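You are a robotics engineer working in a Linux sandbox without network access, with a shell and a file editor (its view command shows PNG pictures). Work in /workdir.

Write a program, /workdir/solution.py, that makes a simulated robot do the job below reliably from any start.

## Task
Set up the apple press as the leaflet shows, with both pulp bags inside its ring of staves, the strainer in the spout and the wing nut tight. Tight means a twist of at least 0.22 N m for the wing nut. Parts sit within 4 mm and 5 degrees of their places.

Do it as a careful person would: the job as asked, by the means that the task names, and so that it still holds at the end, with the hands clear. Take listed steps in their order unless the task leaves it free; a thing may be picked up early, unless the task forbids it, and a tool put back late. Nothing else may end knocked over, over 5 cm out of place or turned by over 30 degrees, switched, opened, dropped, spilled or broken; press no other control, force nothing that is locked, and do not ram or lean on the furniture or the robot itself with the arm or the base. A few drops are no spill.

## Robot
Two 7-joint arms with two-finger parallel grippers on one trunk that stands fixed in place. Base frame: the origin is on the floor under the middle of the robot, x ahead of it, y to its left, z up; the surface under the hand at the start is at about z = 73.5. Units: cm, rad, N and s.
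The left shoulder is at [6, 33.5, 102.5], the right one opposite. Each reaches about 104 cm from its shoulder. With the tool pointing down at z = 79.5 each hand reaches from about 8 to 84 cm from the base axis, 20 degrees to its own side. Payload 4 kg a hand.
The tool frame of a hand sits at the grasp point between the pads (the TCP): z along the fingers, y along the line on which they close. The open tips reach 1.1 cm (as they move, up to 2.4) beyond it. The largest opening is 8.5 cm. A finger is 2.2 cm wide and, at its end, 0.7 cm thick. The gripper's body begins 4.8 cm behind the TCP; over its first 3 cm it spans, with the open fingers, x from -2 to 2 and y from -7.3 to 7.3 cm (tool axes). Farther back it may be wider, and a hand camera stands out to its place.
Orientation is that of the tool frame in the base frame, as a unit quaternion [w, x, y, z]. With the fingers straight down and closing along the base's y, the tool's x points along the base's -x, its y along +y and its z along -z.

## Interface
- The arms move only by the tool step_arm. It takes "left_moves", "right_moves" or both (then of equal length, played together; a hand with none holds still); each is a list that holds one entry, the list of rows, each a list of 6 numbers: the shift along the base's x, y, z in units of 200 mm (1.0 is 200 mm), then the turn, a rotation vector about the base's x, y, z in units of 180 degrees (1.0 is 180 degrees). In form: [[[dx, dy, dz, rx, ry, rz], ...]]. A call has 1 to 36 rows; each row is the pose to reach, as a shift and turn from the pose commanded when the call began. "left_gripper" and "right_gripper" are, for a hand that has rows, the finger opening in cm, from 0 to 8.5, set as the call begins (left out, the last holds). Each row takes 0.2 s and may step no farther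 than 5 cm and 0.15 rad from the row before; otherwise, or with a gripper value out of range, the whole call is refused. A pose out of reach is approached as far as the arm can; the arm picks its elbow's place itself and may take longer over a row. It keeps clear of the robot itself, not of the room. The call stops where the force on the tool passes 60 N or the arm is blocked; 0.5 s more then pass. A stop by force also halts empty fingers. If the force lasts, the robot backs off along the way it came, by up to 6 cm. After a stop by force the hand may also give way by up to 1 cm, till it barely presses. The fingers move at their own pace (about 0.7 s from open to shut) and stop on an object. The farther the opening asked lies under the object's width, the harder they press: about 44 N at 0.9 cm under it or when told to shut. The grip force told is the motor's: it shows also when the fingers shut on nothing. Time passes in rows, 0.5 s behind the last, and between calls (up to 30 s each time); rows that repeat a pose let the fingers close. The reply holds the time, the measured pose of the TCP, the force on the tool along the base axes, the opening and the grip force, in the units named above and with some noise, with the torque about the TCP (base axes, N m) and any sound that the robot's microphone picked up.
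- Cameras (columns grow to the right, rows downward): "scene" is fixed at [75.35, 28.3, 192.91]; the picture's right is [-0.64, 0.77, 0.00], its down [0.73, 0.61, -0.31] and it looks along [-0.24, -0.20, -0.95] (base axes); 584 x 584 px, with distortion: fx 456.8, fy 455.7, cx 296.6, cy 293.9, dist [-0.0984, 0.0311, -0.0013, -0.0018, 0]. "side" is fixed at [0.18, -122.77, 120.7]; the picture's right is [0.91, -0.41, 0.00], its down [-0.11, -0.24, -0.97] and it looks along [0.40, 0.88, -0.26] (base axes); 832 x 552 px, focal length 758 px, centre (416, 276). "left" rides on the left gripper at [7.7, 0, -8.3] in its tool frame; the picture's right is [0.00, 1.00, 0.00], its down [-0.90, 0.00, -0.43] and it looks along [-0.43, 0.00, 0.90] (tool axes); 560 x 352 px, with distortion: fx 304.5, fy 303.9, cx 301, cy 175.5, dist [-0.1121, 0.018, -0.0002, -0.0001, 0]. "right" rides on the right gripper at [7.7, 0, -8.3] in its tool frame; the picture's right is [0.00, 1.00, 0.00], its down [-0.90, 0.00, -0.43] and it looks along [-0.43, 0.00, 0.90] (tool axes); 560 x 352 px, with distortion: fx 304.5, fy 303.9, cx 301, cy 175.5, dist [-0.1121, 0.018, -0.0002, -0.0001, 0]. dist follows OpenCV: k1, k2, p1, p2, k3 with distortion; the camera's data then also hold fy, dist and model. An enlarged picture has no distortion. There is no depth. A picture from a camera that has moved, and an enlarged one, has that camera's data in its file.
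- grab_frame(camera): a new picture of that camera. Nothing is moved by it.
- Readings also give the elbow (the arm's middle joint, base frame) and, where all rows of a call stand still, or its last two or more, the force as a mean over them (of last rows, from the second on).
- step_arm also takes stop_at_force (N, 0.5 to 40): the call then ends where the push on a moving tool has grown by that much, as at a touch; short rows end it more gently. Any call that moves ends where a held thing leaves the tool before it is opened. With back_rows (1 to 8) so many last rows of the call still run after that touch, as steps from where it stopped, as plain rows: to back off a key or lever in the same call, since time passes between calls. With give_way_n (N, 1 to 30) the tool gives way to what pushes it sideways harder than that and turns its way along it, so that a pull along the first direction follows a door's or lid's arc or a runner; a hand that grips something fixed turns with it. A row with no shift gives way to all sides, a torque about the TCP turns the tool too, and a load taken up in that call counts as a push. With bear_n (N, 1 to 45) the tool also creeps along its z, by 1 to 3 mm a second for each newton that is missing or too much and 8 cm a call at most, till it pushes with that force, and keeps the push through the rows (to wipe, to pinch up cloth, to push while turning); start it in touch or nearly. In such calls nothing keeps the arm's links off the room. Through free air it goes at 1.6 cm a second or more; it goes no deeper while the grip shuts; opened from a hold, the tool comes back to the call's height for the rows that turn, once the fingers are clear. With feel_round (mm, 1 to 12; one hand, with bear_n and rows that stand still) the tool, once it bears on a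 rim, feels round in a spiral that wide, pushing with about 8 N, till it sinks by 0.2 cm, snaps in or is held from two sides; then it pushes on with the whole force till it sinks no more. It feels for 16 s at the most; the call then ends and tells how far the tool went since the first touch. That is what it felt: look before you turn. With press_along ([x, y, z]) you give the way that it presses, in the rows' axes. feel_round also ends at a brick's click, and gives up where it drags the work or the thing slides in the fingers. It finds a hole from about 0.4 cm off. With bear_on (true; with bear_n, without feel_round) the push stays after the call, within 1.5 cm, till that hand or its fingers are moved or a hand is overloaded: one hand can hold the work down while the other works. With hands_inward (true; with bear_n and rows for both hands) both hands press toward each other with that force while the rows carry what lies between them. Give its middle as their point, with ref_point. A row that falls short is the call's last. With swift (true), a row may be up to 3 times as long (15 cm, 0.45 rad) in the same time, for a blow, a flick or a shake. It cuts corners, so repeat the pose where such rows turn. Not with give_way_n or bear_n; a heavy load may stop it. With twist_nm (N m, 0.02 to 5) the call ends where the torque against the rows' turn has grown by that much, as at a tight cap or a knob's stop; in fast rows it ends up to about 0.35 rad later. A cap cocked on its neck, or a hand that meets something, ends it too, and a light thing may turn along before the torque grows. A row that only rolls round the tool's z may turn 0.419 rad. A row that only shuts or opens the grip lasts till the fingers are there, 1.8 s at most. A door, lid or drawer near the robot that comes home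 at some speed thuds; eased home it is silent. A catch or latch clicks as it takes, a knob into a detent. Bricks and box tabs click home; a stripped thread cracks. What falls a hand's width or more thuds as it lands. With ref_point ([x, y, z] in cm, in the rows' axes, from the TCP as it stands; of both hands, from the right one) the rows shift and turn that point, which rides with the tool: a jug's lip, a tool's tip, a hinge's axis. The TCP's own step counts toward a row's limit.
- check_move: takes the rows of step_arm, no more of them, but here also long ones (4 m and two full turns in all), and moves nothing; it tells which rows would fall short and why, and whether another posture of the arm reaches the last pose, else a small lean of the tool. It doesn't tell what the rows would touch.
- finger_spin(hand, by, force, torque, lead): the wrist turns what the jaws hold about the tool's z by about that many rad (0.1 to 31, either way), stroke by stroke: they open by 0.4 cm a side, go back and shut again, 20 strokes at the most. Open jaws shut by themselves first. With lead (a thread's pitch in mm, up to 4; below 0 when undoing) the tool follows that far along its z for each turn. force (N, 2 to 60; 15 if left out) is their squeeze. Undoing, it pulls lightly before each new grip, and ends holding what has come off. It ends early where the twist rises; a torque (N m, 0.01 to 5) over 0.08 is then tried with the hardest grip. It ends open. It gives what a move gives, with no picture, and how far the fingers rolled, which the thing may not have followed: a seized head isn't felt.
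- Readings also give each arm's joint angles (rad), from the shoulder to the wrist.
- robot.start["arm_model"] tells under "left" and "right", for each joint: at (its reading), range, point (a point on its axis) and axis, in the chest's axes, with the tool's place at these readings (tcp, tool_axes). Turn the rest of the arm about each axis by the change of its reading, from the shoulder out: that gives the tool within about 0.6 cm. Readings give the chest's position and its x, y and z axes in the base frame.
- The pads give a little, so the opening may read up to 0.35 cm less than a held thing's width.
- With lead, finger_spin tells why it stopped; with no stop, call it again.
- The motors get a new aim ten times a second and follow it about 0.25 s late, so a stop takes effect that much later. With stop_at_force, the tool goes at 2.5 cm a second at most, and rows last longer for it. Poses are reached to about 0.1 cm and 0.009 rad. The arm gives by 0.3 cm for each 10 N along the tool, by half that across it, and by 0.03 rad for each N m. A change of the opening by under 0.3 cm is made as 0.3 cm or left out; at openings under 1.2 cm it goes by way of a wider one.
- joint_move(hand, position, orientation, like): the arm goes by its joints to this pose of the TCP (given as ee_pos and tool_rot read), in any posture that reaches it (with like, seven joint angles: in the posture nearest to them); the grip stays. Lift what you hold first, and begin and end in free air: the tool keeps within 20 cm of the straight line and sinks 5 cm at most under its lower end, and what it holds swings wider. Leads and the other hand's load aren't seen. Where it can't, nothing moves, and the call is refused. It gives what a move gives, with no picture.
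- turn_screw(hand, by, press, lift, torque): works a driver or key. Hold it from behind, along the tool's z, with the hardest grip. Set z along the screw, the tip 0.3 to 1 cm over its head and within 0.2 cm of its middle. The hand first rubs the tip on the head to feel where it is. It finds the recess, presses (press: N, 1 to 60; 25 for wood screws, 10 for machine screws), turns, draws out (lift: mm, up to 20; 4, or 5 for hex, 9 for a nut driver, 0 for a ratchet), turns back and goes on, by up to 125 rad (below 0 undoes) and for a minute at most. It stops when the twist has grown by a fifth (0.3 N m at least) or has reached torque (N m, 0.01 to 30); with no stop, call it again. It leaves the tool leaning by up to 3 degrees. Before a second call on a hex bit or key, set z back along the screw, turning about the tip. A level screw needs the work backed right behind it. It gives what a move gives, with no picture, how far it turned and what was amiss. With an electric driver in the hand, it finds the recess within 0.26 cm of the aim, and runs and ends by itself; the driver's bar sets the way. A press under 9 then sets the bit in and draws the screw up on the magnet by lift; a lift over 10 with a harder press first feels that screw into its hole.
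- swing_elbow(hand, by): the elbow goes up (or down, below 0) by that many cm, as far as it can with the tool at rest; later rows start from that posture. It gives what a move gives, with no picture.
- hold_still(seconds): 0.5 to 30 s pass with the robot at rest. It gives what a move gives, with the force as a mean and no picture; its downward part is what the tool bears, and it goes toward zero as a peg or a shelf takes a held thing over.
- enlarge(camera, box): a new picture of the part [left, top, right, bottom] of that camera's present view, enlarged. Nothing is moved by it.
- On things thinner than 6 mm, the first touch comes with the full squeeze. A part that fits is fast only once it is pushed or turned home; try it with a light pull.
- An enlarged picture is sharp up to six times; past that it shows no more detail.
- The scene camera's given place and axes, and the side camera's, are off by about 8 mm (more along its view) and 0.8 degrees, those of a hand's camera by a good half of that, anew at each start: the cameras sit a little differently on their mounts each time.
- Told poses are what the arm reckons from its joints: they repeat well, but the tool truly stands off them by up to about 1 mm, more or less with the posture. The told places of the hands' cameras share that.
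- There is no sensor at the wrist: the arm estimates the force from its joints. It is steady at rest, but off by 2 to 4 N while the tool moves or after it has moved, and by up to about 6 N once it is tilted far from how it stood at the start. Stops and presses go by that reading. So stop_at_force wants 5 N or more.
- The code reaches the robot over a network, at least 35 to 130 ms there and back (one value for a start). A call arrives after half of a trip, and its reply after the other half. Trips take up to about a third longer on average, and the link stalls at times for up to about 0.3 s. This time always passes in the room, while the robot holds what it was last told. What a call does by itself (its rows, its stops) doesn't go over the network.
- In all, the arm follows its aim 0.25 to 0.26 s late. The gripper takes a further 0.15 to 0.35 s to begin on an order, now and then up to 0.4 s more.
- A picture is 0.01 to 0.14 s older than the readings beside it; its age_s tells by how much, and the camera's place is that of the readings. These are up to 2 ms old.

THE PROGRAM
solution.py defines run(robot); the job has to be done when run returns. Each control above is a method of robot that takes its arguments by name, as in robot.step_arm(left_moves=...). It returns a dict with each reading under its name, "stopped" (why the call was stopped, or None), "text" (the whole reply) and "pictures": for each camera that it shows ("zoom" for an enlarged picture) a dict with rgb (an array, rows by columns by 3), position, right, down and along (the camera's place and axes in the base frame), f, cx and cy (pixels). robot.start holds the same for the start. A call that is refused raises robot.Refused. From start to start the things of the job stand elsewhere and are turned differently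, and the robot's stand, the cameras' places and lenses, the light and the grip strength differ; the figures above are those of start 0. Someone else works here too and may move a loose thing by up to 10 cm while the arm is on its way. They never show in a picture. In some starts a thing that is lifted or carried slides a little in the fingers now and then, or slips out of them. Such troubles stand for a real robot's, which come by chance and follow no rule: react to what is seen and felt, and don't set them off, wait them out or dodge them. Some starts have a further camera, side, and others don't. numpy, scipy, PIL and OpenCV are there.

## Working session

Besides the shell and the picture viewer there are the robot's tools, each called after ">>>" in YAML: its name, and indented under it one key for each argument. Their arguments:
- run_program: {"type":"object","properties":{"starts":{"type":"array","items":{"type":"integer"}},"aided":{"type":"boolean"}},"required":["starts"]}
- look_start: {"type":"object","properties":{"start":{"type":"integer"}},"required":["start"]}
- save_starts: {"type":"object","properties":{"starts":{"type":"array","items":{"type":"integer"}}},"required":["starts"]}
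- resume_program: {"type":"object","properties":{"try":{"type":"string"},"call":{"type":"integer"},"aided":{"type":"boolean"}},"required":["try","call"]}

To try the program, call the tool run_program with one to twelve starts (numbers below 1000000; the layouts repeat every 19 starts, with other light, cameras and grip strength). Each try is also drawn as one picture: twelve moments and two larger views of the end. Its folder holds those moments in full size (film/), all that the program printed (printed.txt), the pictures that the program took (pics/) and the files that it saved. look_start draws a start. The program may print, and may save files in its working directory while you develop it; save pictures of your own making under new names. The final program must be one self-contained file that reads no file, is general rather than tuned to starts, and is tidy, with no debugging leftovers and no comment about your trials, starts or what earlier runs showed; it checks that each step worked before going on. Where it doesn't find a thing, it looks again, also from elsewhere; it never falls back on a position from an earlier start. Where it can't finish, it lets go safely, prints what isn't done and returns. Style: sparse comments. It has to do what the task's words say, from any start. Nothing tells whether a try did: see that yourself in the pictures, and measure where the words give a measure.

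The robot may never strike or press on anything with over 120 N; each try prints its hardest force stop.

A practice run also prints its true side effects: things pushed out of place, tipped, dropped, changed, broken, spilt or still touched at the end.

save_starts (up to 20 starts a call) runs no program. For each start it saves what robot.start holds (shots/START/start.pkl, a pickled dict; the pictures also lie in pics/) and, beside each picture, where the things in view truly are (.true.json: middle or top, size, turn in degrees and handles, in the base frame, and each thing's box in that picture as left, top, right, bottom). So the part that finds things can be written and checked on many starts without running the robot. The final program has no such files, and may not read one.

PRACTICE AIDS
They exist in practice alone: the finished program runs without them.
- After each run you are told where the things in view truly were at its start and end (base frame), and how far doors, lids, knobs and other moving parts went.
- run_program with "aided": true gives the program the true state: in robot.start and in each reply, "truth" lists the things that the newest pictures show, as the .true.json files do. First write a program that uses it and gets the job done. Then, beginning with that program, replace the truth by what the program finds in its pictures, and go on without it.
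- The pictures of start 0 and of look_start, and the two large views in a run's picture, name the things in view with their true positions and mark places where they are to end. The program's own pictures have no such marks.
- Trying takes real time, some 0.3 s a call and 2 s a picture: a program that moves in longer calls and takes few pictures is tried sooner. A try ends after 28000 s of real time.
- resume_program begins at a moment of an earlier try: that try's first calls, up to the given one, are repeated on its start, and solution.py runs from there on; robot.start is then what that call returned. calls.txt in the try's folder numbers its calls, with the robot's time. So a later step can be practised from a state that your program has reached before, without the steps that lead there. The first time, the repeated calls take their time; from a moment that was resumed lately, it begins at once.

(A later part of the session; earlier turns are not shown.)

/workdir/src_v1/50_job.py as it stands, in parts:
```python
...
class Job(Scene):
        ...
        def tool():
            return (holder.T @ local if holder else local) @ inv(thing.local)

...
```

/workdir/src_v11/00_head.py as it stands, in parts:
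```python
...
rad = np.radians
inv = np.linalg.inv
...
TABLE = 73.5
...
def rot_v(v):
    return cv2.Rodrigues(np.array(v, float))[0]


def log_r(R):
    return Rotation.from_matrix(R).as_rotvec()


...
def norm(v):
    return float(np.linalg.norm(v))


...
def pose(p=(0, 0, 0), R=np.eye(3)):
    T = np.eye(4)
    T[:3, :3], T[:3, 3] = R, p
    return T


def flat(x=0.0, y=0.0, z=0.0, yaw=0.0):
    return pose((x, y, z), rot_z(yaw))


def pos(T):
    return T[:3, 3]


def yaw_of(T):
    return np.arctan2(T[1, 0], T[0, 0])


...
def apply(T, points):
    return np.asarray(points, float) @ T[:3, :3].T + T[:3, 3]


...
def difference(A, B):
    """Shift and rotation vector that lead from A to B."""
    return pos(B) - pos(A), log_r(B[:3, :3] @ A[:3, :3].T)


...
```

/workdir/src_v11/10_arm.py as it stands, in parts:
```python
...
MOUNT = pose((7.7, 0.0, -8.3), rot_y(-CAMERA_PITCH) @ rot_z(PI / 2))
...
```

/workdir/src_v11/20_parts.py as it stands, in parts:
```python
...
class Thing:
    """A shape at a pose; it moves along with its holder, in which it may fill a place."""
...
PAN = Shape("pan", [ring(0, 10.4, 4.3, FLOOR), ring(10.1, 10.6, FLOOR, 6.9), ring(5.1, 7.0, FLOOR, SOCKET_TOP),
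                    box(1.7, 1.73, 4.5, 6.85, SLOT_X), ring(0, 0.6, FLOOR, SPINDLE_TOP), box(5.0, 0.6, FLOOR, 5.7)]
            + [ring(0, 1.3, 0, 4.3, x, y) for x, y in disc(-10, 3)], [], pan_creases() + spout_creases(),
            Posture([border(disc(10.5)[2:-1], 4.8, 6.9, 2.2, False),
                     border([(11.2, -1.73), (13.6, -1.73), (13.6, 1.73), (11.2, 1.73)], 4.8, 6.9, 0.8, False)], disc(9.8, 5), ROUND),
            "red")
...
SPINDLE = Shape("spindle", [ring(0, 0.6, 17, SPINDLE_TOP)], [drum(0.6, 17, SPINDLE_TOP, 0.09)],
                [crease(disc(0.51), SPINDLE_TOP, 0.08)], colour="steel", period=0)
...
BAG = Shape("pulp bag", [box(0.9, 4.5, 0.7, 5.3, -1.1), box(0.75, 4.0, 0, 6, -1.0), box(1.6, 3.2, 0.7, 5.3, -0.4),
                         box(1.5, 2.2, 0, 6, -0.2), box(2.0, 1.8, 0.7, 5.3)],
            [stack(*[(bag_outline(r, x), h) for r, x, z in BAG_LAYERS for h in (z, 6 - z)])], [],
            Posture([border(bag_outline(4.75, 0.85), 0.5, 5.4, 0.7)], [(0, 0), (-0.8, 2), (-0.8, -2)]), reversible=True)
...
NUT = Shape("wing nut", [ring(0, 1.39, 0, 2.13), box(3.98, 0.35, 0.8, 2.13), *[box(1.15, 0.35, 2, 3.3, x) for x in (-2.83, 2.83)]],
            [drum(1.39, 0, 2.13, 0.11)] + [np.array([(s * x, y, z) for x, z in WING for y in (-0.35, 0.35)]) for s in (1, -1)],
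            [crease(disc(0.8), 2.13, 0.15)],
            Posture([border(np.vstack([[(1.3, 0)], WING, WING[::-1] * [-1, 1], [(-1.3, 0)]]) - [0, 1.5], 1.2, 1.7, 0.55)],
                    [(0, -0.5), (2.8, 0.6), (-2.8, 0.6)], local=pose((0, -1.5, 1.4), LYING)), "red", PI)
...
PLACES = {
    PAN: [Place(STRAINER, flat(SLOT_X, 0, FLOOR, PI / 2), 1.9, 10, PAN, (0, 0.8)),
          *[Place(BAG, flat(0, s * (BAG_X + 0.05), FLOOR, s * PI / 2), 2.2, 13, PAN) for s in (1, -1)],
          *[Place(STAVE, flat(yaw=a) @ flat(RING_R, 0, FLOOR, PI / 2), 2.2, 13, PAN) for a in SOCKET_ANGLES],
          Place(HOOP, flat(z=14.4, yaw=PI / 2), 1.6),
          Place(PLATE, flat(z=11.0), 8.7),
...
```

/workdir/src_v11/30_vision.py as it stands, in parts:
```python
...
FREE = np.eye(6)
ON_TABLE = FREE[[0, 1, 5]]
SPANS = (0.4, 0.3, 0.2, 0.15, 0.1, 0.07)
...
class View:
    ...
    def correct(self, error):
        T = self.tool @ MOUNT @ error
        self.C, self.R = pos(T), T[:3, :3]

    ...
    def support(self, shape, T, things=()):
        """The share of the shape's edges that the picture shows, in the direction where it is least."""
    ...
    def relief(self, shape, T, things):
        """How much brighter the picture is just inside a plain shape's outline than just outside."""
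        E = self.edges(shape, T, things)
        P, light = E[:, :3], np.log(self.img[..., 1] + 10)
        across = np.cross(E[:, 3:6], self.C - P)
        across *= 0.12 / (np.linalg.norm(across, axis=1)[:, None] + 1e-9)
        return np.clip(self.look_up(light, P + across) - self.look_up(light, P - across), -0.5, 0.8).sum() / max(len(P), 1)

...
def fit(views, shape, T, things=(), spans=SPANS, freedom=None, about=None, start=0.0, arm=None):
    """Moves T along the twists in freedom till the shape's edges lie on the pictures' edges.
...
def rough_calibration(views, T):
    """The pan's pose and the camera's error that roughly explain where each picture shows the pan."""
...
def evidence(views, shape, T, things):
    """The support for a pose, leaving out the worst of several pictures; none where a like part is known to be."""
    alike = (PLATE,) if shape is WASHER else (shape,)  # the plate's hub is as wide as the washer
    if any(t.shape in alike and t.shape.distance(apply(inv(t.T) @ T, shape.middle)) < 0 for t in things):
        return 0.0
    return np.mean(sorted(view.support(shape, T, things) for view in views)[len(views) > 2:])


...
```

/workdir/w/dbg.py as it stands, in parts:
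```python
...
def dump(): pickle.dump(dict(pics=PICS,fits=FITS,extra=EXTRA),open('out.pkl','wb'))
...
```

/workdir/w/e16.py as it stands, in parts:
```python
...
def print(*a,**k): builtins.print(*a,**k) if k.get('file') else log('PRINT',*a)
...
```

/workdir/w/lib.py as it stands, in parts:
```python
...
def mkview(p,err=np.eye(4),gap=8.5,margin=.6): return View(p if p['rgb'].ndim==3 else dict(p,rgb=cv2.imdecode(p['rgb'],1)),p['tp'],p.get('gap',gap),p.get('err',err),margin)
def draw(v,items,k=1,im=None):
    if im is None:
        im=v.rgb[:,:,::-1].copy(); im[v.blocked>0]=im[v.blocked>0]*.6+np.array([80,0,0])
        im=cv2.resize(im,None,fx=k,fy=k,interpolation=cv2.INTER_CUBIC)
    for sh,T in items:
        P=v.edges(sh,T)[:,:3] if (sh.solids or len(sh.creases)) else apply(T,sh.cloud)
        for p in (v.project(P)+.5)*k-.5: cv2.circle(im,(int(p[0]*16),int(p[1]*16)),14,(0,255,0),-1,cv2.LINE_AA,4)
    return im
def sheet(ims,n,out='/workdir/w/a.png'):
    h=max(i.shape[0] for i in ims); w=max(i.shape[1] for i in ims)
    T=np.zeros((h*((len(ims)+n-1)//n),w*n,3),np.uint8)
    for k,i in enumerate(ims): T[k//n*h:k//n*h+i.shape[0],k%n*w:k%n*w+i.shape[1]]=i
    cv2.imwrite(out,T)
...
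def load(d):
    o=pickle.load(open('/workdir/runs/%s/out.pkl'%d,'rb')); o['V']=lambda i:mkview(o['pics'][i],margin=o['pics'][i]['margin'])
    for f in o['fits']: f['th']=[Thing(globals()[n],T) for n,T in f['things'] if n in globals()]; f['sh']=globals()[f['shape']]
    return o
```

View /workdir/w/a.png

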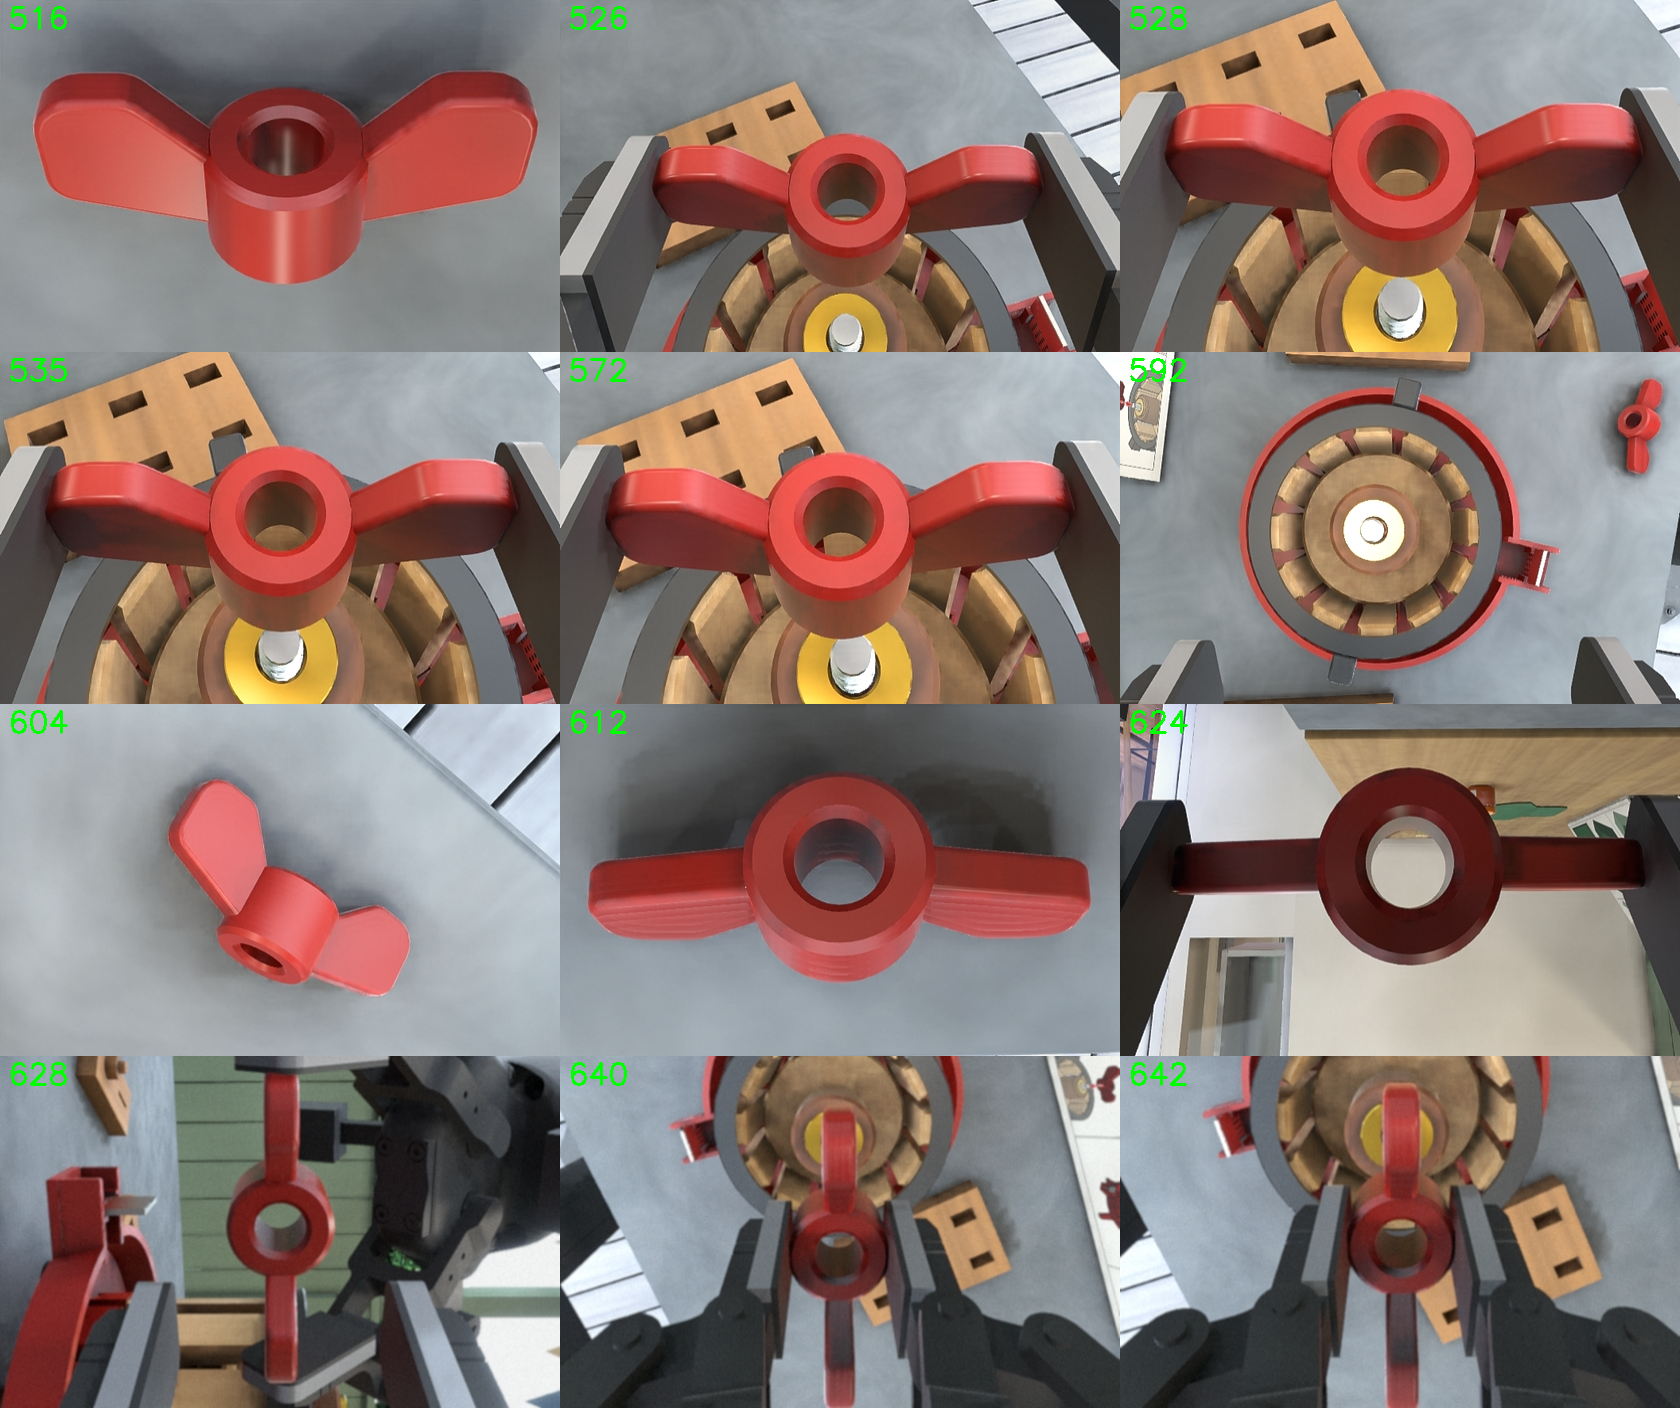

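```bash
cd /workdir/w && cat ../runs/050_start174/pics/528_zoom.json; echo; ls ../runs/050_start174/pics | grep png | head -24 | tr '\n' ' '; cat > t70.py <<'E'
from lib import *
import json,sys
def pic(f,gap):
    p=json.load(open(f[:-4]+'.json')); p['rgb']=cv2.imread(f)[:,:,::-1]
    u,_,vt=np.linalg.svd(np.array([p['right'],p['down'],p['along']],float).T); R=u@vt@MOUNT[:3,:3].T
    p['tp']=np.array(p['position'])-R@pos(MOUNT); p['gap']=gap
    return p
def files(r): return {int(f.split('/')[-1].split('_')[0]):f for f in glob.glob('/workdir/runs/%s/pics/*.png'%r)}
if __name__=='__main__':
    F=files('050_start174')
    for n in sorted(F):
        if n<50 or 510<n<610: p=pic(F[n],8); print(n,F[n].split('_')[-1],p['tp'],np.array(p['along']))
E
python t70.py
```

```text
{"position": [58.5, 15.75, 111.3], "right": [-0.945, 0.3272, 0.0019], "down": [0.2327, 0.6761, -0.6991], "along": [-0.23, -0.6602, -0.715], "f": 639.1, "cx": 278.2, "cy": -44.2, "age_s": 0.109}
000_left.png 000_right.png 000_scene.png 000_side.png 005_right.png 007_right.png 009_right.png 013_left.png 016_left.png 018_left.png 021_left.png 023_left.png 025_left.png 028_zoom.png 030_zoom.png 033_zoom.png 036_zoom.png 038_zoom.png 044_zoom.png 046_zoom.png 048_zoom.png 051_zoom.png 053_zoom.png 057_zoom.png 0 side.png [ -4.92   80.98  115.582] [ 0.612 -0.686 -0.393]
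5 right.png [ 34.947 -26.002 110.483] [-0.266 -0.002 -0.964]
7 right.png [ 47.858 -26.017 109.455] [-0.069  0.    -0.998]
9 right.png [ 64.346 -25.986 108.804] [ 0.153  0.001 -0.988]
13 left.png [ 35.004  15.861 110.401] [-0.259  0.004 -0.966]
16 left.png [ 47.911  15.847 109.426] [-0.072  0.002 -0.997]
18 left.png [ 64.398  15.842 108.734] [ 0.154 -0.002 -0.988]
21 left.png [ 64.457  51.888 108.75 ] [ 0.15  -0.    -0.989]
23 left.png [ 47.955  51.871 109.469] [-0.068 -0.004 -0.998]
25 left.png [ 35.021  51.91  110.433] [-0.256 -0.004 -0.967]
28 zoom.png [ 49.462  10.014 107.211] [ 0.234 -0.105 -0.967]
30 zoom.png [ 46.774  13.277 106.131] [ 0.234 -0.11  -0.966]
33 zoom.png [ 48.466  16.207 106.222] [ 0.236 -0.107 -0.966]
36 zoom.png [ 53.147  14.5   107.623] [ 0.236 -0.112 -0.965]
38 zoom.png [ 44.356  14.978 104.829] [ 0.519 -0.241 -0.82 ]
44 zoom.png [ 50.617   2.661 106.35 ] [ 0.196  0.171 -0.966]
46 zoom.png [ 51.857   2.571 106.562] [ 0.193  0.166 -0.967]
48 zoom.png [ 52.964   2.986 106.859] [ 0.193  0.169 -0.967]
512 zoom.png [56.6   10.375 98.515] [-0.421  0.029 -0.906]
516 zoom.png [36.332 -9.728 80.476] [ 0.617 -0.362 -0.699]
526 zoom.png [ 56.817  10.936 104.193] [-0.23  -0.661 -0.715]
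528 zoom.png [ 56.802  10.904 101.21 ] [-0.23  -0.66  -0.715]
533 zoom.png [ 56.755  10.877 104.151] [-0.207 -0.645 -0.736]
535 zoom.png [ 56.758  10.801 101.06 ] [-0.207 -0.645 -0.736]
541 zoom.png [ 56.748  10.836 104.175] [-0.196 -0.646 -0.738]
543 zoom.png [ 56.765  10.804 101.142] [-0.196 -0.645 -0.738]
551 zoom.png [ 56.65   10.635 104.276] [-0.196 -0.649 -0.735]
554 zoom.png [ 56.688  10.596 101.196] [-0.196 -0.649 -0.735]
562 zoom.png [ 56.74   10.986 104.204] [-0.203 -0.678 -0.707]
564 zoom.png [ 56.78   10.911 101.201] [-0.203 -0.677 -0.707]
570 zoom.png [ 56.907  10.876 104.271] [-0.196 -0.676 -0.71 ]
572 zoom.png [ 56.937  10.831 101.198] [-0.196 -0.676 -0.71 ]
583 left.png [ 57.166  13.397 103.716] [ 0.003 -0.001 -1.   ]
585 left.png [ 54.907   1.061 102.242] [ 0.038  0.45  -0.892]
587 left.png [ 47.223  16.918 101.808] [ 0.407 -0.19  -0.893]
590 left.png [ 62.43   22.105 100.316] [-0.323 -0.325 -0.889]
592 zoom.png [ 54.858  13.733 106.551] [ 0.     0.005 -1.   ]
594 left.png [ 38.702  -6.987 103.636] [ 0.     0.003 -1.   ]
596 left.png [ 31.559 -17.42  102.208] [ 0.257  0.374 -0.891]
598 left.png [ 32.868  -0.778 101.993] [ 0.264 -0.367 -0.892]
600 left.png [49.367 -3.283 99.992] [-0.438 -0.117 -0.891]
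602 zoom.png [37.518  0.845 95.861] [ 0.002 -0.003 -1.   ]
604 zoom.png [33.362 -8.622 94.978] [ 0.228  0.39  -0.892]
606 zoom.png [32.804  5.479 94.583] [ 0.289 -0.351 -0.891]
608 zoom.png [42.393  3.401 94.3  ] [-0.427 -0.156 -0.891]
```

```bash
cd /workdir/w && cat > t71.py <<'E'
from t70 import *
F=files('050_start174')
class A: cam_error=np.eye(4)
arm=A(); views=[mkview(pic(F[n],8.5)) for n in (28,30,33,36,38)]
T=flat(55.5,10.6,TABLE,rad(-94-90))@flat(-1.2)
T,arm.cam_error=rough_calibration(views,T)
for v in views: v.correct(arm.cam_error)
T=fit(views,PAN,T,spans=(0.5, 0.4, 0.3, 0.3, 0.2, 0.2, 0.15, 0.1, 0.08, 0.08),arm=arm)
print(fmt(T),evidence(views,PAN,T,()),pos(arm.cam_error),np.degrees(log_r(arm.cam_error[:3,:3])))
pickle.dump((T,arm.cam_error),open('c174.pkl','wb'))
ims=[]
for a,b in ((526,528),(533,535),(541,543),(551,554),(562,564),(570,572)):
    up,lo=[mkview(pic(F[n],7.9),arm.cam_error,margin=.15) for n in (a,b)]; up.tool=lo.tool; up.correct(arm.cam_error)
    S=fit([lo],SPINDLE,T,(),SPANS[1:],ON_TABLE*[1,1,1,1,1,.01])
    N0=flat(*pos(T)[:2],TABLE+19.38+6,np.arctan2(lo.tool[1,1],lo.tool[0,1]))
    best=[]
    for dz in (-.5,0,.5):
      for dx in (-.4,0,.4):
        for p in (-6,0,6):
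            N=fit([up,lo],NUT,N0@flat(0,dx,dz)@pose(R=rot_v((rad(p),0,0))),(),(.4,.3,.2,.15,.1,.07,.05),FREE); best.append((evidence([up,lo],NUT,N,()),N))
    s,N=max(best,key=lambda b:b[0]); L=inv(lo.tool)@N
    print(b,'sup %.2f'%s,'nut-spindle',(pos(N)-pos(S))[:2]@N0[:2,:2],'z %.2f'%(N[2,3]-TABLE),'tilt',np.degrees(log_r((inv(N0)@N)[:3,:3])),'local',pos(L),'spindle off',pos(S-T)[:2]@N0[:2,:2],'%.2f'%lo.support(SPINDLE,S))
    ims.append(draw(lo,[(NUT,N),(SPINDLE,S)],1.5))
sheet(ims[:4],2)
E
python t71.py
```

```text
(56.59 10.36 73.50 175.7) 0.959893679019546 [-0.043 -0.343  0.057] [0.017 0.103 0.675]
528 sup 0.92 nut-spindle [0.056 0.029] z 25.43 tilt [ 1.688  0.204 -0.53 ] local [-1.949  0.005  1.311] spindle off [-0.067 -0.049] 0.89
535 sup 0.92 nut-spindle [0.063 0.063] z 25.24 tilt [-0.191  0.211 -0.444] local [-1.985  0.024  1.283] spindle off [-0.077 -0.08 ] 0.36
543 sup 0.92 nut-spindle [0.073 0.049] z 25.26 tilt [-0.268  0.423 -0.457] local [-2.047  0.044  1.293] spindle off [-0.108 -0.094] 0.35
554 sup 0.90 nut-spindle [0.052 0.163] z 25.29 tilt [-2.277  0.824 -0.514] local [-2.104  0.042  1.205] spindle off [-0.095 -0.079] 0.73
564 sup 0.93 nut-spindle [ 0.074 -0.047] z 25.27 tilt [ 0.226  0.653 -0.466] local [-2.139  0.047  1.243] spindle off [-0.101 -0.076] 0.79
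572 sup 0.92 nut-spindle [-0.089  0.006] z 25.21 tilt [ 0.218  0.781 -0.226] local [-2.19   0.059  1.267] spindle off [-0.122 -0.108] 0.80
```

View /workdir/w/a.png

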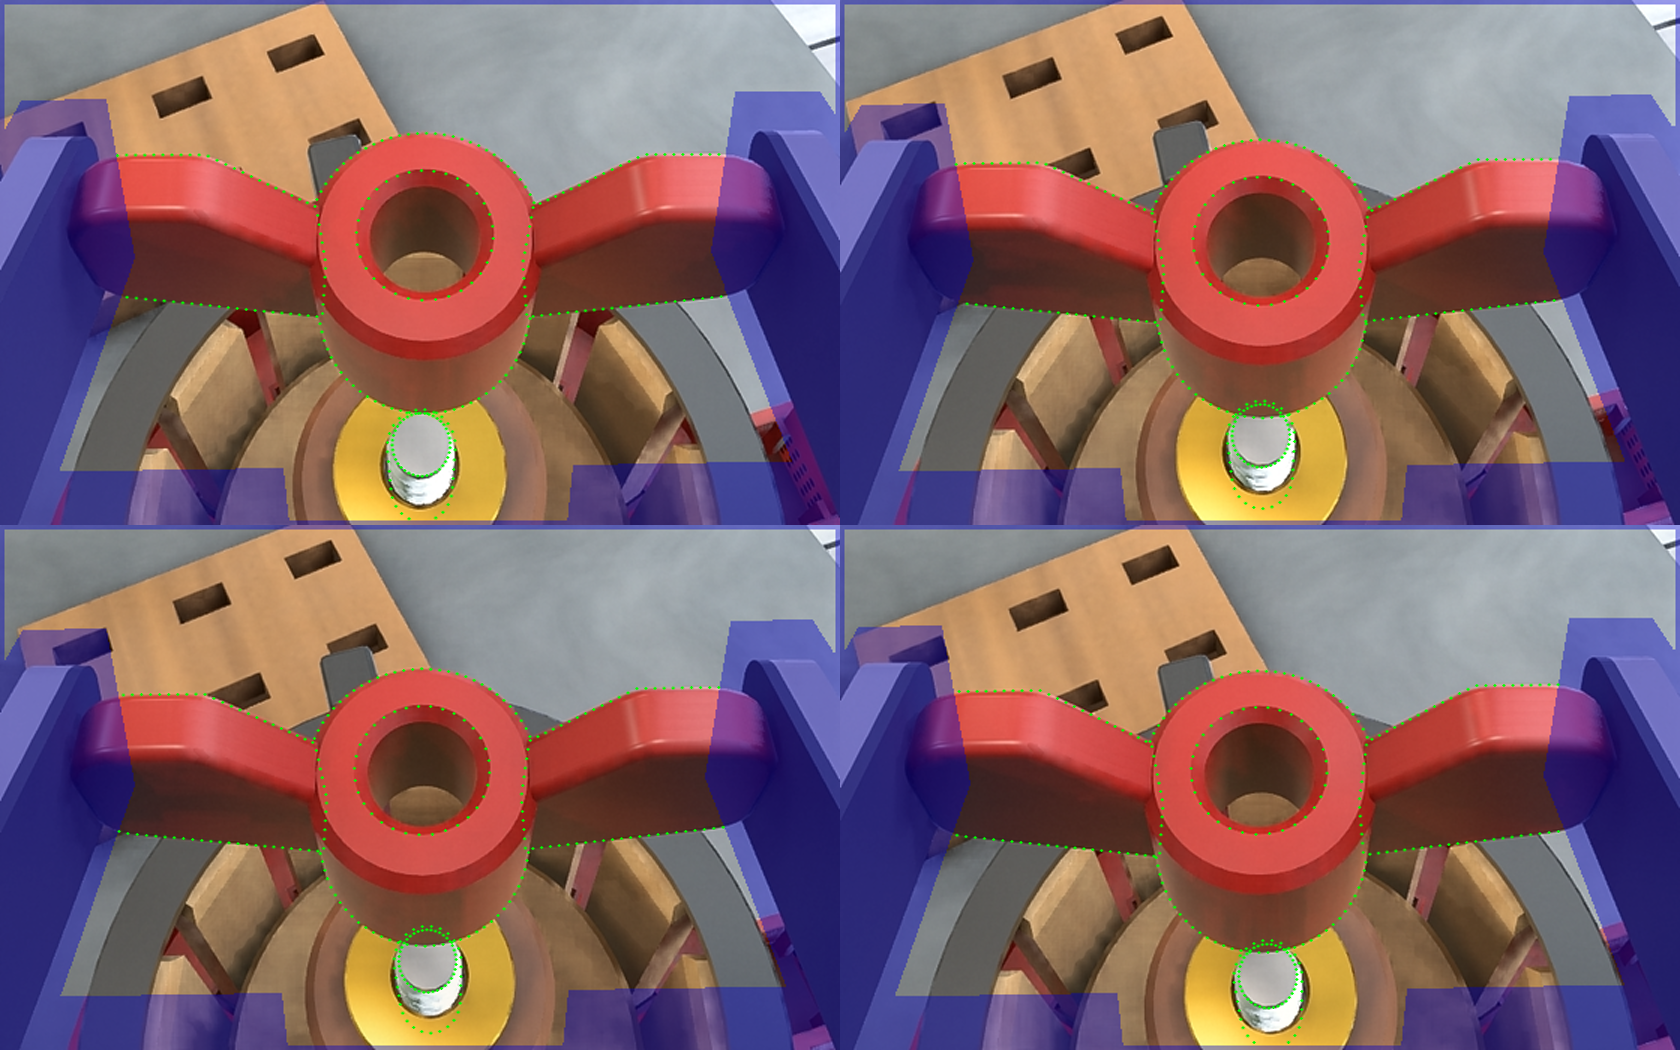

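```bash
cd /workdir/runs && grep -h "LOWERED wing nut" 03[4-9]*/log.txt 04*/log.txt | awk '{print $6}' | sort -n | tr '\n' ' '; echo; grep -c "LOWERED wing nut" 03[4-9]*/log.txt 04*/log.txt | grep -v ":[01]$"; grep -B9 -A3 "LOWERED wing nut" 039_start149/log.txt | cut -c1-220; sed -n 1,157p ../src/10_arm* | grep -n "def move" -A50
```

```text
-0.06 0.03 0.03 0.05 0.06 0.06 0.07 0.08 0.08 0.08 0.09 0.09 0.09 0.09 0.09 0.09 0.09 0.09 0.10 0.10 0.10 0.10 0.10 0.10 0.10 0.10 0.10 0.11 0.11 0.11 0.11 0.11 0.11 0.11 0.11 0.11 0.11 0.12 0.12 0.12 0.12 0.12 0.12 0.13 0.13 0.13 0.13 0.13 0.13 0.14 0.14 0.14 0.15 0.15 0.16 0.16 0.16 0.16 0.16 0.18 0.18 0.18 0.18 0.19 0.19 0.20 0.23 0.25 0.25 0.29 0.31 0.35 
038_start133/log.txt:2
039_start144/log.txt:3
039_start145/log.txt:4
[474]   join l   t1136 [ 66.26  13.5  101.19] g 8.0 F [ 0.2 -4.8 -2.3] M [ 0.23  0.3  -0.23] q [-0.3  1.1 -0.4  0.9 -0.8  1.6  1.9]  
[475]   step l 3  t1138 [ 66.3   13.53 104.2 ] g 8.0 F [-0.1 -2.8 -4.8] M [-0.1   0.32 -0.34] q [-0.3  1.1 -0.4  0.8 -0.8  1.6  1.9]  
[477]   step l 3  t1139 [ 66.32  13.52 101.14] g 8.0 F [ 1.7 -1.6 -2.3] M [ 0.29  0.39 -0.33] q [-0.3  1.1 -0.4  0.9 -0.8  1.6  1.9]  
[478] fit wing nut pics [105, 106] (66.24 12.99 98.87 y-10.1 t0.6) moved [0.01 0.03 0.06] [ 0.38 -0.21  0.16] sup 0.93
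[478] fit wing nut pics [105, 106] (66.24 12.99 98.87 y-10.1 t0.6) moved [0.01 0.03 0.06] [ 0.38 -0.21  0.16] sup 0.93
[478] HOLD wing nut pic 106 0.93 (dz0.06 x0.02 p-0.4 y0.2)
[478] fit spindle pics [106] (66.19 13.02 73.50 y-175.2 t0.0) moved [0.01 0.06 0.  ] [0. 0. 0.] sup 0.98
[479]   step l 5 {'stop_at_force': 9} t1143 [66.28 13.55 96.25] g 8.0 F [-0.6 -2.4 -1.6] M [0.22 0.03 0.03] q [-0.3  1.2 -0.4  0.9 -0.8  1.6  2. ]  
[480]   step l 29 {'stop_at_force': 7} t1148 [66.29 13.58 95.21] g 8.0 F [-1.  -1.7 -0.1] M [0.13 0.19 0.12] q [-0.3  1.2 -0.4  0.9 -0.8  1.5  2. ] stopped in row 24 (left hand): the force on the tool changed by as much 
[480] LOWERED wing nut short 0.06 offset [0.01 0.06 0.  ]
[481]   step l 2 {'left_gripper': 8.5} t1150 [66.29 13.58 95.21] g 8.53 F [-0.9 -1.8 -0.5] M [0.11 0.21 0.11] q [-0.3  1.2 -0.4  0.9 -0.8  1.5  2. ]  
[482]   step l 6  t1152 [ 66.25  13.6  100.2 ] g 8.53 F [ 1.1 -2.6 -2.6] M [-0.19  0.31 -0.47] q [-0.3  1.1 -0.4  0.9 -0.8  1.6  2. ]  
[483] fit wing nut pics [107] (66.18 13.00 92.88 y-9.9 t0.0) moved [0.   0.04 0.  ] [0.   0.   0.35] sup 0.93
135:    def move(self, *stations, step=2.5, **options):
136-        """Straight lines through these poses."""
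137-        poses = between([self.aim, *stations], step, 0.1)
138-        while poses:
139-            self.play(poses[:35] + poses[:35][-1:], **options)
140-            poses = [] if self.stopped else poses[35:]
141-
142-    def settle(self, T, tolerance=0.06):
143-        for _ in range(3):
144-            shift, turn = difference(self.T, T)
145-            if norm(shift * [1, 1, 0.5]) < tolerance and norm(turn) < 0.007:
146-                return
147-            self.aim = blend(self.aim, self.T, 0.4)
148-            self.move(T)
149-
150-    def jaws(self, opening):
151-        if abs(opening - self.gap) > 0.2:
152-            self.play([self.aim] * 2, grip=opening)
153-
154-    def loosen(self, opening):
155-        """Opens the jaws this wide, and at any rate wider than the pads give."""
156-        self.jaws(max(opening, self.gap + 0.4))
157-
```

```bash
cd /workdir/runs && for r in 038_start133 039_start144 039_start145; do echo $r; n=$(grep -n "PLAN wing nut" $r/log.txt | tail -1 | cut -d: -f1); tail -n +$n $r/log.txt | grep -E "HOLD|LOWERED|stop_at_force': 7|fit wing nut pics \[[0-9]+\] |gripper" | head -20 | cut -c1-175; done; for f in 03[4-9]*/log.txt 04*/log.txt; do grep -A4 "LOWERED wing nut" $f | grep -E "LOWERED|fit wing nut pics \[[0-9]+\] " | tail -2 | awk '/LOWERED/{s=$6} /fit/{print s, $9, $NF}'; done | sort -n | tr '\n' '|'
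```

```text
038_start133
[496]   step l 2 {'left_gripper': 8.5} t1239 [ 30.02  53.99 110.01] g 8.53 F [ 0.9 -0.1  0. ] M [0.12 0.19 0.19] q [-1.9  0.4 -1.7  1.6  0.4  1.5  0.3]  
[500] fit wing nut pics [113] (36.71 -3.75 74.90 y-24.2 t90.0) moved [-0.02 -0.02  0.  ] [0.   0.   0.56] sup 0.98
[502]   step l 2 {'left_gripper': 6.5} t1255 [35.75 -5.87 75.47] g 8.0 F [2.  1.8 0.3] M [-0.2   0.13  0.15] q [ 0.9  1.  -0.4  1.5  0.6  1.1  0.5]  
[511] HOLD wing nut pic 115 0.94 (dz0.02 x-0.00 p-0.3 y-0.3)
[513]   step l 29 {'stop_at_force': 7} t1280 [55.88  2.62 95.41] g 8.0 F [-1.  -2.3 -0.5] M [0.5  0.24 0.38] q [-0.2  1.  -0.4  1.4 -0.9  1.3  2.2] stopped in row 20 (left han
[513] LOWERED wing nut short 0.23 offset [-0.04  0.04  0.  ]
[518] HOLD wing nut pic 117 0.93 (dz-0.01 x0.00 p-2.4 y0.0)
[523]   step l 29 {'stop_at_force': 7} t1296 [55.87  2.72 95.31] g 8.0 F [-0.7 -1.2  1.5] M [0.4  0.23 0.38] q [-0.2  1.  -0.4  1.4 -0.9  1.3  2.2] stopped in row 22 (left han
[523] LOWERED wing nut short 0.14 offset [-0.05  0.05  0.  ]
[524]   step l 2 {'left_gripper': 8.5} t1297 [55.87  2.72 95.31] g 8.53 F [-0.9 -1.1  1. ] M [0.43 0.19 0.4 ] q [-0.2  1.  -0.4  1.4 -0.9  1.3  2.2]  
[526] fit wing nut pics [118] (55.70 2.10 92.88 y-15.0 t0.0) moved [-0.05  0.05  0.  ] [0.   0.   0.21] sup 0.95
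[528]   step l 2 {'left_gripper': 4.6} t1304 [ 55.86   2.71 110.34] g 4.64 F [ 0.5 -2.2  0.3] M [0.63 0.27 0.05] q [-0.2  0.8 -0.4  1.2 -0.9  1.4  2. ]  
[532] fit wing nut pics [119] (55.75 2.05 93.00 y-15.1 t0.0) moved [0.   0.   0.02] [ 0.    0.   -0.08] sup 0.89
[532] fit wing nut pics [119] (55.77 2.06 93.00 y-15.1 t0.0) moved [0.02 0.01 0.  ] [ 0.    0.   -0.02] sup 0.86
[538] fit wing nut pics [120] (55.75 2.05 92.77 y100.4 t0.0) moved [0.   0.   0.06] [0.   0.   0.51] sup 0.84
[538] fit wing nut pics [120] (55.72 2.12 92.77 y100.2 t0.0) moved [-0.03  0.07  0.  ] [ 0.    0.   -0.21] sup 0.91
[571] fit wing nut pics [121] (55.75 2.05 92.84 y145.4 t0.0) moved [ 0.    0.   -0.02] [0.   0.   0.11] sup 0.87
[571] fit wing nut pics [121] (55.72 2.06 92.84 y145.4 t0.0) moved [-0.03  0.01  0.  ] [0.   0.   0.08] sup 0.90
[577] fit wing nut pics [122] (55.75 2.05 92.69 y99.5 t0.0) moved [ 0.    0.   -0.06] [0.   0.   0.99] sup 0.82
[577] fit wing nut pics [122] (55.72 2.12 92.69 y99.1 t0.0) moved [-0.03  0.07  0.  ] [ 0.   0.  -0.4] sup 0.96
039_start144
[519] fit wing nut pics [117] (48.74 -7.71 88.46 y-2.8 t89.0) moved [-0.23  0.36  0.  ] [ 0.    0.   -3.46] sup 0.75
[519] fit wing nut pics [117] (48.74 -7.71 88.46 y-2.7 t88.0) moved [ 0. -0.  0.] [ 0.92 -0.16  0.16] sup 0.90
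[521]   step l 2 {'left_gripper': 1.28} t1172 [48.58 -4.76 88.54] g 2.81 F [ 4.5 -2.3 -1.5] M [-0.04 -0.21 -0.36] q [-0.1  1.2 -0.3  2.  -1.8  1.2 -1.5]  
[522]   step r 2 {'right_gripper': 8.5} t1173 [48.97 -6.71 88.92] g 8.53 F [0.3 1.  1. ] M [ 0.07 -0.37  0.31] q [-0.2  0.7 -0.5  1.9 -0.8  0.7 -1. ]  
[535] HOLD wing nut pic 119 0.93 (dz-0.05 x-0.02 p-1.6 y2.2)
[537]   step l 29 {'stop_at_force': 7} t1211 [61.55  8.66 96.13] g 2.81 F [ 1.7 -1.3 -4.7] M [0.31 0.27 0.08] q [ 0.2  0.7 -0.4  1.2  0.4  1.2  2.5] stopped in row 15 (left ha
[537] LOWERED wing nut short 0.25 offset [-0.09 -0.05  0.  ]
[542] HOLD wing nut pic 121 0.92 (dz-0.05 x0.02 p0.9 y-0.7)
[546]   step l 29 {'stop_at_force': 7} t1226 [61.6   8.7  96.23] g 2.81 F [ 2.6 -0.8 -1.8] M [0.31 0.34 0.35] q [ 0.2  0.7 -0.5  1.2  0.4  1.2  2.5] stopped in row 23 (left ha
[546] LOWERED wing nut short 0.31 offset [-0.02 -0.04  0.  ]
[551] HOLD wing nut pic 123 0.93 (dz0.01 x-0.05 p2.1 y-1.7)
[554]   step l 29 {'stop_at_force': 7} t1240 [61.35  8.67 96.09] g 2.81 F [ 2.2 -3.   0.5] M [0.48 0.26 0.22] q [ 0.2  0.7 -0.5  1.2  0.4  1.1  2.4] stopped in row 24 (left ha
[554] LOWERED wing nut short 0.19 offset [-0.05 -0.06  0.  ]
[555]   step l 2 {'left_gripper': 3.5} t1241 [61.35  8.67 96.09] g 3.51 F [ 1.6 -2.9 -0.3] M [0.43 0.29 0.2 ] q [ 0.2  0.7 -0.5  1.2  0.4  1.1  2.4]  
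[557] fit wing nut pics [124] (62.00 8.59 92.88 y3.6 t0.0) moved [ 0.11 -0.06  0.  ] [0.   0.   1.63] sup 0.91
[559]   step l 2 {'left_gripper': 4.6} t1246 [ 61.32   8.66 103.59] g 4.63 F [ 1.2 -1.1 -0.6] M [0.27 0.2  0.23] q [ 0.2  0.6 -0.5  1.1  0.4  1.3  2.4]  
[562] fit wing nut pics [125] (61.89 8.66 92.93 y2.7 t0.0) moved [ 0.    0.   -0.05] [0.  0.  0.6] sup 0.90
[562] fit wing nut pics [125] (61.89 8.65 92.93 y2.6 t0.0) moved [ 0.   -0.01  0.  ] [ 0.    0.   -0.03] sup 0.90
[568] fit wing nut pics [126] (61.89 8.66 92.96 y110.5 t0.0) moved [ 0.    0.   -0.07] [0.   0.   0.45] sup 0.87
[568] fit wing nut pics [126] (61.92 8.59 92.96 y110.5 t0.0) moved [ 0.03 -0.06  0.  ] [ 0.    0.   -0.01] sup 0.90
039_start145
[475]   step r 2 {'right_gripper': 8.5} t1121 [ 30.03 -53.98 110.02] g 8.51 F [ 0.3  0.1 -0.2] M [-0.15 -0.08  0.  ] q [-1.9  0.4 -1.6  1.6  0.4  1.5  0.3]  
[478] fit wing nut pics [105] (39.37 -22.37 74.90 y92.5 t90.0) moved [ 0.14 -0.08  0.  ] [-0.   -0.    0.91] sup 0.88
[480]   step r 2 {'right_gripper': 6.5} t1133 [ 41.62 -22.27  75.47] g 8.02 F [ 2.2 -0.4  3.3] M [ 0.03 -0.04  0.05] q [-0.   0.9 -0.4  1.7  0.3  0.9 -0.5]  
[488] HOLD wing nut pic 107 0.72 (dz0.03 x0.02 p-0.0 y-0.9)
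[490]   step r 29 {'stop_at_force': 7} t1161 [57.24 -1.05 95.35] g 8.02 F [ 3.9 -0.3  2. ] M [-0.29  0.19  0.53] q [-0.2  1.  -0.4  1.4 -1.   1.2  2.2] stopped in row 21 (righ
[490] LOWERED wing nut short 0.25 offset [ 0.07 -0.01  0.  ]
[495] HOLD wing nut pic 109 0.79 (dz-0.07 x0.01 p0.2 y0.1)
[499]   step r 29 {'stop_at_force': 7} t1176 [57.28 -0.97 95.51] g 8.02 F [ 2.9 -1.4  1.1] M [-0.19  0.36  0.38] q [-0.2  1.  -0.4  1.4 -1.   1.2  2.2] stopped in row 18 (righ
[499] LOWERED wing nut short 0.35 offset [0.06 0.   0.  ]
[504] HOLD wing nut pic 111 0.79 (dz-0.02 x-0.01 p-2.4 y-0.2)
[506]   step r 29 {'stop_at_force': 7} t1189 [57.3  -0.94 95.46] g 8.02 F [ 3.4 -0.7  0.8] M [-0.21  0.21  0.44] q [-0.2  1.  -0.4  1.4 -1.   1.2  2.2] stopped in row 18 (righ
[506] LOWERED wing nut short 0.29 offset [ 0.07 -0.    0.  ]
[511] HOLD wing nut pic 113 0.79 (dz-0.07 x-0.02 p-3.2 y-0.2)
[516]   step r 29 {'stop_at_force': 7} t1205 [57.29 -1.16 95.38] g 8.02 F [ 4.8 -1.6  1.8] M [-0.34  0.17  0.51] q [-0.2  1.  -0.5  1.4 -1.   1.2  2.2] stopped in row 21 (righ
[516] LOWERED wing nut short 0.18 offset [ 0.08 -0.02  0.  ]
[517]   step r 2 {'right_gripper': 8.5} t1207 [57.27 -1.25 95.39] g 8.51 F [ 4.6 -1.6  1.9] M [-0.39  0.21  0.44] q [-0.2  1.  -0.5  1.4 -1.   1.2  2.2]  
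[519] fit wing nut pics [114] (57.16 -0.42 92.88 y-170.6 t0.0) moved [0.04 0.05 0.  ] [0.   0.   0.94] sup 0.90
[521]   step r 2 {'right_gripper': 4.6} t1213 [ 57.27  -1.26 110.39] g 4.64 F [ 3.4 -0.7  0.6] M [-0.23  0.22  0.36] q [-0.2  0.8 -0.5  1.3 -1.   1.3  1.9]  
[525] fit wing nut pics [115] (57.12 -0.47 92.97 y-170.2 t0.0) moved [ 0.    0.   -0.01] [0.  0.  0.4] sup 0.70
[525] fit wing nut pics [115] (57.18 -0.49 92.97 y-170.4 t0.0) moved [ 0.06 -0.02  0.  ] [ 0.    0.   -0.28] sup 0.81
-0.06 92.88 0.94|0.03 92.88 0.92|0.03 92.88 0.93|0.05 92.88 0.92|0.06 92.88 0.93|0.06 92.88 0.95|0.07 92.88 0.95|0.08 92.88 0.94|0.08 92.88 0.96|0.08 92.88 0.97|0.09 92.88 0.84|0.09 92.88 0.91|0.09 92.88 0.91|0.09 92.88 0.92|0.09 92.88 0.94|0.09 92.88 0.95|0.09 92.88 0.96|0.09 92.88 0.96|0.10 92.88 0.91|0.10 92.88 0.92|0.10 92.88 0.94|0.10 92.88 0.94|0.10 92.88 0.95|0.10 92.88 0.95|0.10 92.88 0.96|0.10 92.88 0.96|0.10 92.88 0.98|0.11 92.88 0.90|0.11 92.88 0.92|0.11 92.88 0.93|0.11 92.88 0.93|0.11 92.88 0.94|0.11 92.88 0.94|0.11 92.88 0.95|0.11 92.88 0.95|0.11 92.88 0.95|0.11 92.88 0.96|0.12 92.88 0.91|0.12 92.88 0.92|0.12 92.88 0.93|0.12 92.88 0.94|0.12 92.88 0.94|0.12 92.88 0.94|0.13 92.88 0.91|0.13 92.88 0.95|0.13 92.88 0.95|0.13 92.88 0.96|0.13 92.88 0.96|0.13 92.88 0.97|0.14 92.88 0.92|0.14 92.88 0.93|0.14 92.88 0.95|0.15 92.88 0.92|0.15 92.88 0.95|0.16 92.88 0.89|0.16 92.88 0.93|0.16 92.88 0.94|0.16 92.88 0.95|0.16 92.88 0.95|0.18 92.88 0.90|0.18 92.88 0.92|0.18 92.88 0.95|0.18 92.88 0.97|0.19 92.88 0.91|0.19 92.88 0.95|0.20 92.88 0.95|
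```

```bash
cd /workdir/w && cat > t72.py <<'E'
from t70 import *
R4=pickle.load(open('bags4.pkl','rb')); D3=pickle.load(open('bags3.pkl','rb'))
g=collections.defaultdict(list)
for r,d in zip(R4,D3):
    pan=[T for n,T in d['th'] if n=='PAN'][0]; second=any(n=='BAG' and abs(T[2,3]-78.5)<.3 or n=='BAG' and norm(pos(T-pan)[:2])<5 for n,T in d['th'])
    g[int(d['side']),int(np.sign(d['H'][1,3]-pan[1,3])),second].append((r['e']*r['side']-r['pt'],r['y0']*r['side']))
for k,v in sorted(g.items()): v=np.array(v); print('side,ysign,second',k,len(v),v.mean(0),v.std(0))
TR={163:(63.1,8.7,92,0,3),164:(55.9,-.7,-82,1,4),165:(64.4,13.7,-92,0,2),166:(49.6,13.1,-97,-1,2),167:(63.2,16.6,-96,-1,2),168:(65,12.9,-85,-1,0),169:(60.6,16.3,89,-2,3),170:(64.3,1.6,-89,0,0),171:(54.5,2.1,-90,0,4),172:(55.6,8.3,-89,0,1),173:(53,4.7,-97,0,2),174:(55.5,10.6,-94,1,3)}
class A: cam_error=np.eye(4)
for s,(x,y,a,ep,em) in TR.items():
    F=files('050_start%d'%s); Z=[n for n in sorted(F) if 'zoom' in F[n]]
    arm=A(); views=[mkview(pic(F[n],8.5)) for n in Z[:5]]; T=flat(x,y,TABLE,rad(a-90))@flat(-1.2)
    T,arm.cam_error=rough_calibration(views,T)
    for v in views: v.correct(arm.cam_error)
    T=fit(views,PAN,T,spans=(0.5, 0.4, 0.3, 0.3, 0.2, 0.2, 0.15, 0.1, 0.08, 0.08),arm=arm); out=[]; th=[Thing(PAN,T)]
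    for n in Z:
        if not 100<n<260: continue
        p=pic(F[n],4.3); tp=p['tp']
        if norm((tp-pos(T))[:2])>6 or not 88.6<tp[2]<91: continue
        H=min((T@pl.local for pl in PLACES[PAN][1:3]),key=lambda H:norm((tp-pos(H))[:2])); v=mkview(p,arm.cam_error,margin=.15)
        B=max((fit([v],BAG,H@flat(x,yaw=a),th) for x in (0,.2) for a in rad([0,-3,3,-6,6])),key=lambda B:v.relief(BAG,B,th))
        if v.support(BAG,B,th)>.6: out.append('%d %s side%d %.1f(%d) s%.2f'%(n,'+y' if H[1,3]>T[1,3] else '-y',np.sign(apply(inv(H),tp)[1]),np.degrees(difference(H,B)[1][2]),ep if H[1,3]>T[1,3] else em,v.support(BAG,B,th)))
    print(s,'%.2f'%evidence(views,PAN,T,()),'pan %.1f'%((np.degrees(yaw_of(T))+90-a+180)%360-180),out)
E
python t72.py
```

```text
side,ysign,second (-1, -1, False) 52 [-1.946 -0.731] [1.154 1.01 ]
side,ysign,second (-1, -1, True) 8 [-2.065 -0.492] [1.419 0.542]
side,ysign,second (-1, 1, False) 2 [-2.869 -2.626] [0.873 0.226]
side,ysign,second (-1, 1, True) 1 [-1.99  -0.981] [0. 0.]
side,ysign,second (1, -1, True) 5 [-2.023 -0.933] [0.89 0.34]
side,ysign,second (1, 1, False) 9 [-2.312 -1.304] [0.781 0.393]
side,ysign,second (1, 1, True) 49 [-2.351 -1.159] [0.883 1.059]
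163 0.97 pan -0.0 ['154 -y side-1 4.2(3) s0.96', '160 -y side-1 4.3(3) s0.75', '176 -y side-1 3.3(3) s0.90', '200 +y side1 -0.4(0) s0.88']
164 0.96 pan 0.6 ['135 -y side-1 0.3(4) s0.94', '160 +y side1 0.9(1) s0.93']
165 0.96 pan -0.1 ['126 -y side-1 0.4(2) s0.94', '152 +y side1 0.6(0) s0.87']
166 0.96 pan -0.4 ['132 -y side-1 0.7(2) s0.94', '159 +y side1 0.0(-1) s0.90']
167 0.98 pan -0.2 ['130 -y side-1 2.1(2) s0.94', '155 +y side1 -0.1(-1) s0.98']
168 0.96 pan -0.4 ['130 -y side-1 -0.0(0) s0.94', '154 +y side1 -0.5(-1) s0.92']
169 0.96 pan -0.5 ['129 -y side-1 1.1(3) s0.70', '153 +y side1 -1.4(-2) s0.94']
170 0.96 pan 0.0 ['134 -y side-1 0.1(0) s0.96', '158 +y side1 -0.4(0) s0.88']
171 0.95 pan -0.3 ['135 -y side-1 0.0(4) s0.62', '162 +y side1 -0.2(0) s0.96']
172 0.96 pan -0.0 ['129 +y side1 1.2(0) s0.96', '153 -y side1 -0.2(1) s0.94']
173 0.96 pan -0.0 ['129 -y side-1 -0.2(2) s0.87', '153 +y side1 -0.1(0) s0.95']
174 0.96 pan -0.3 ['124 -y side-1 0.9(3) s0.62', '148 +y side1 1.1(1) s0.79']
```

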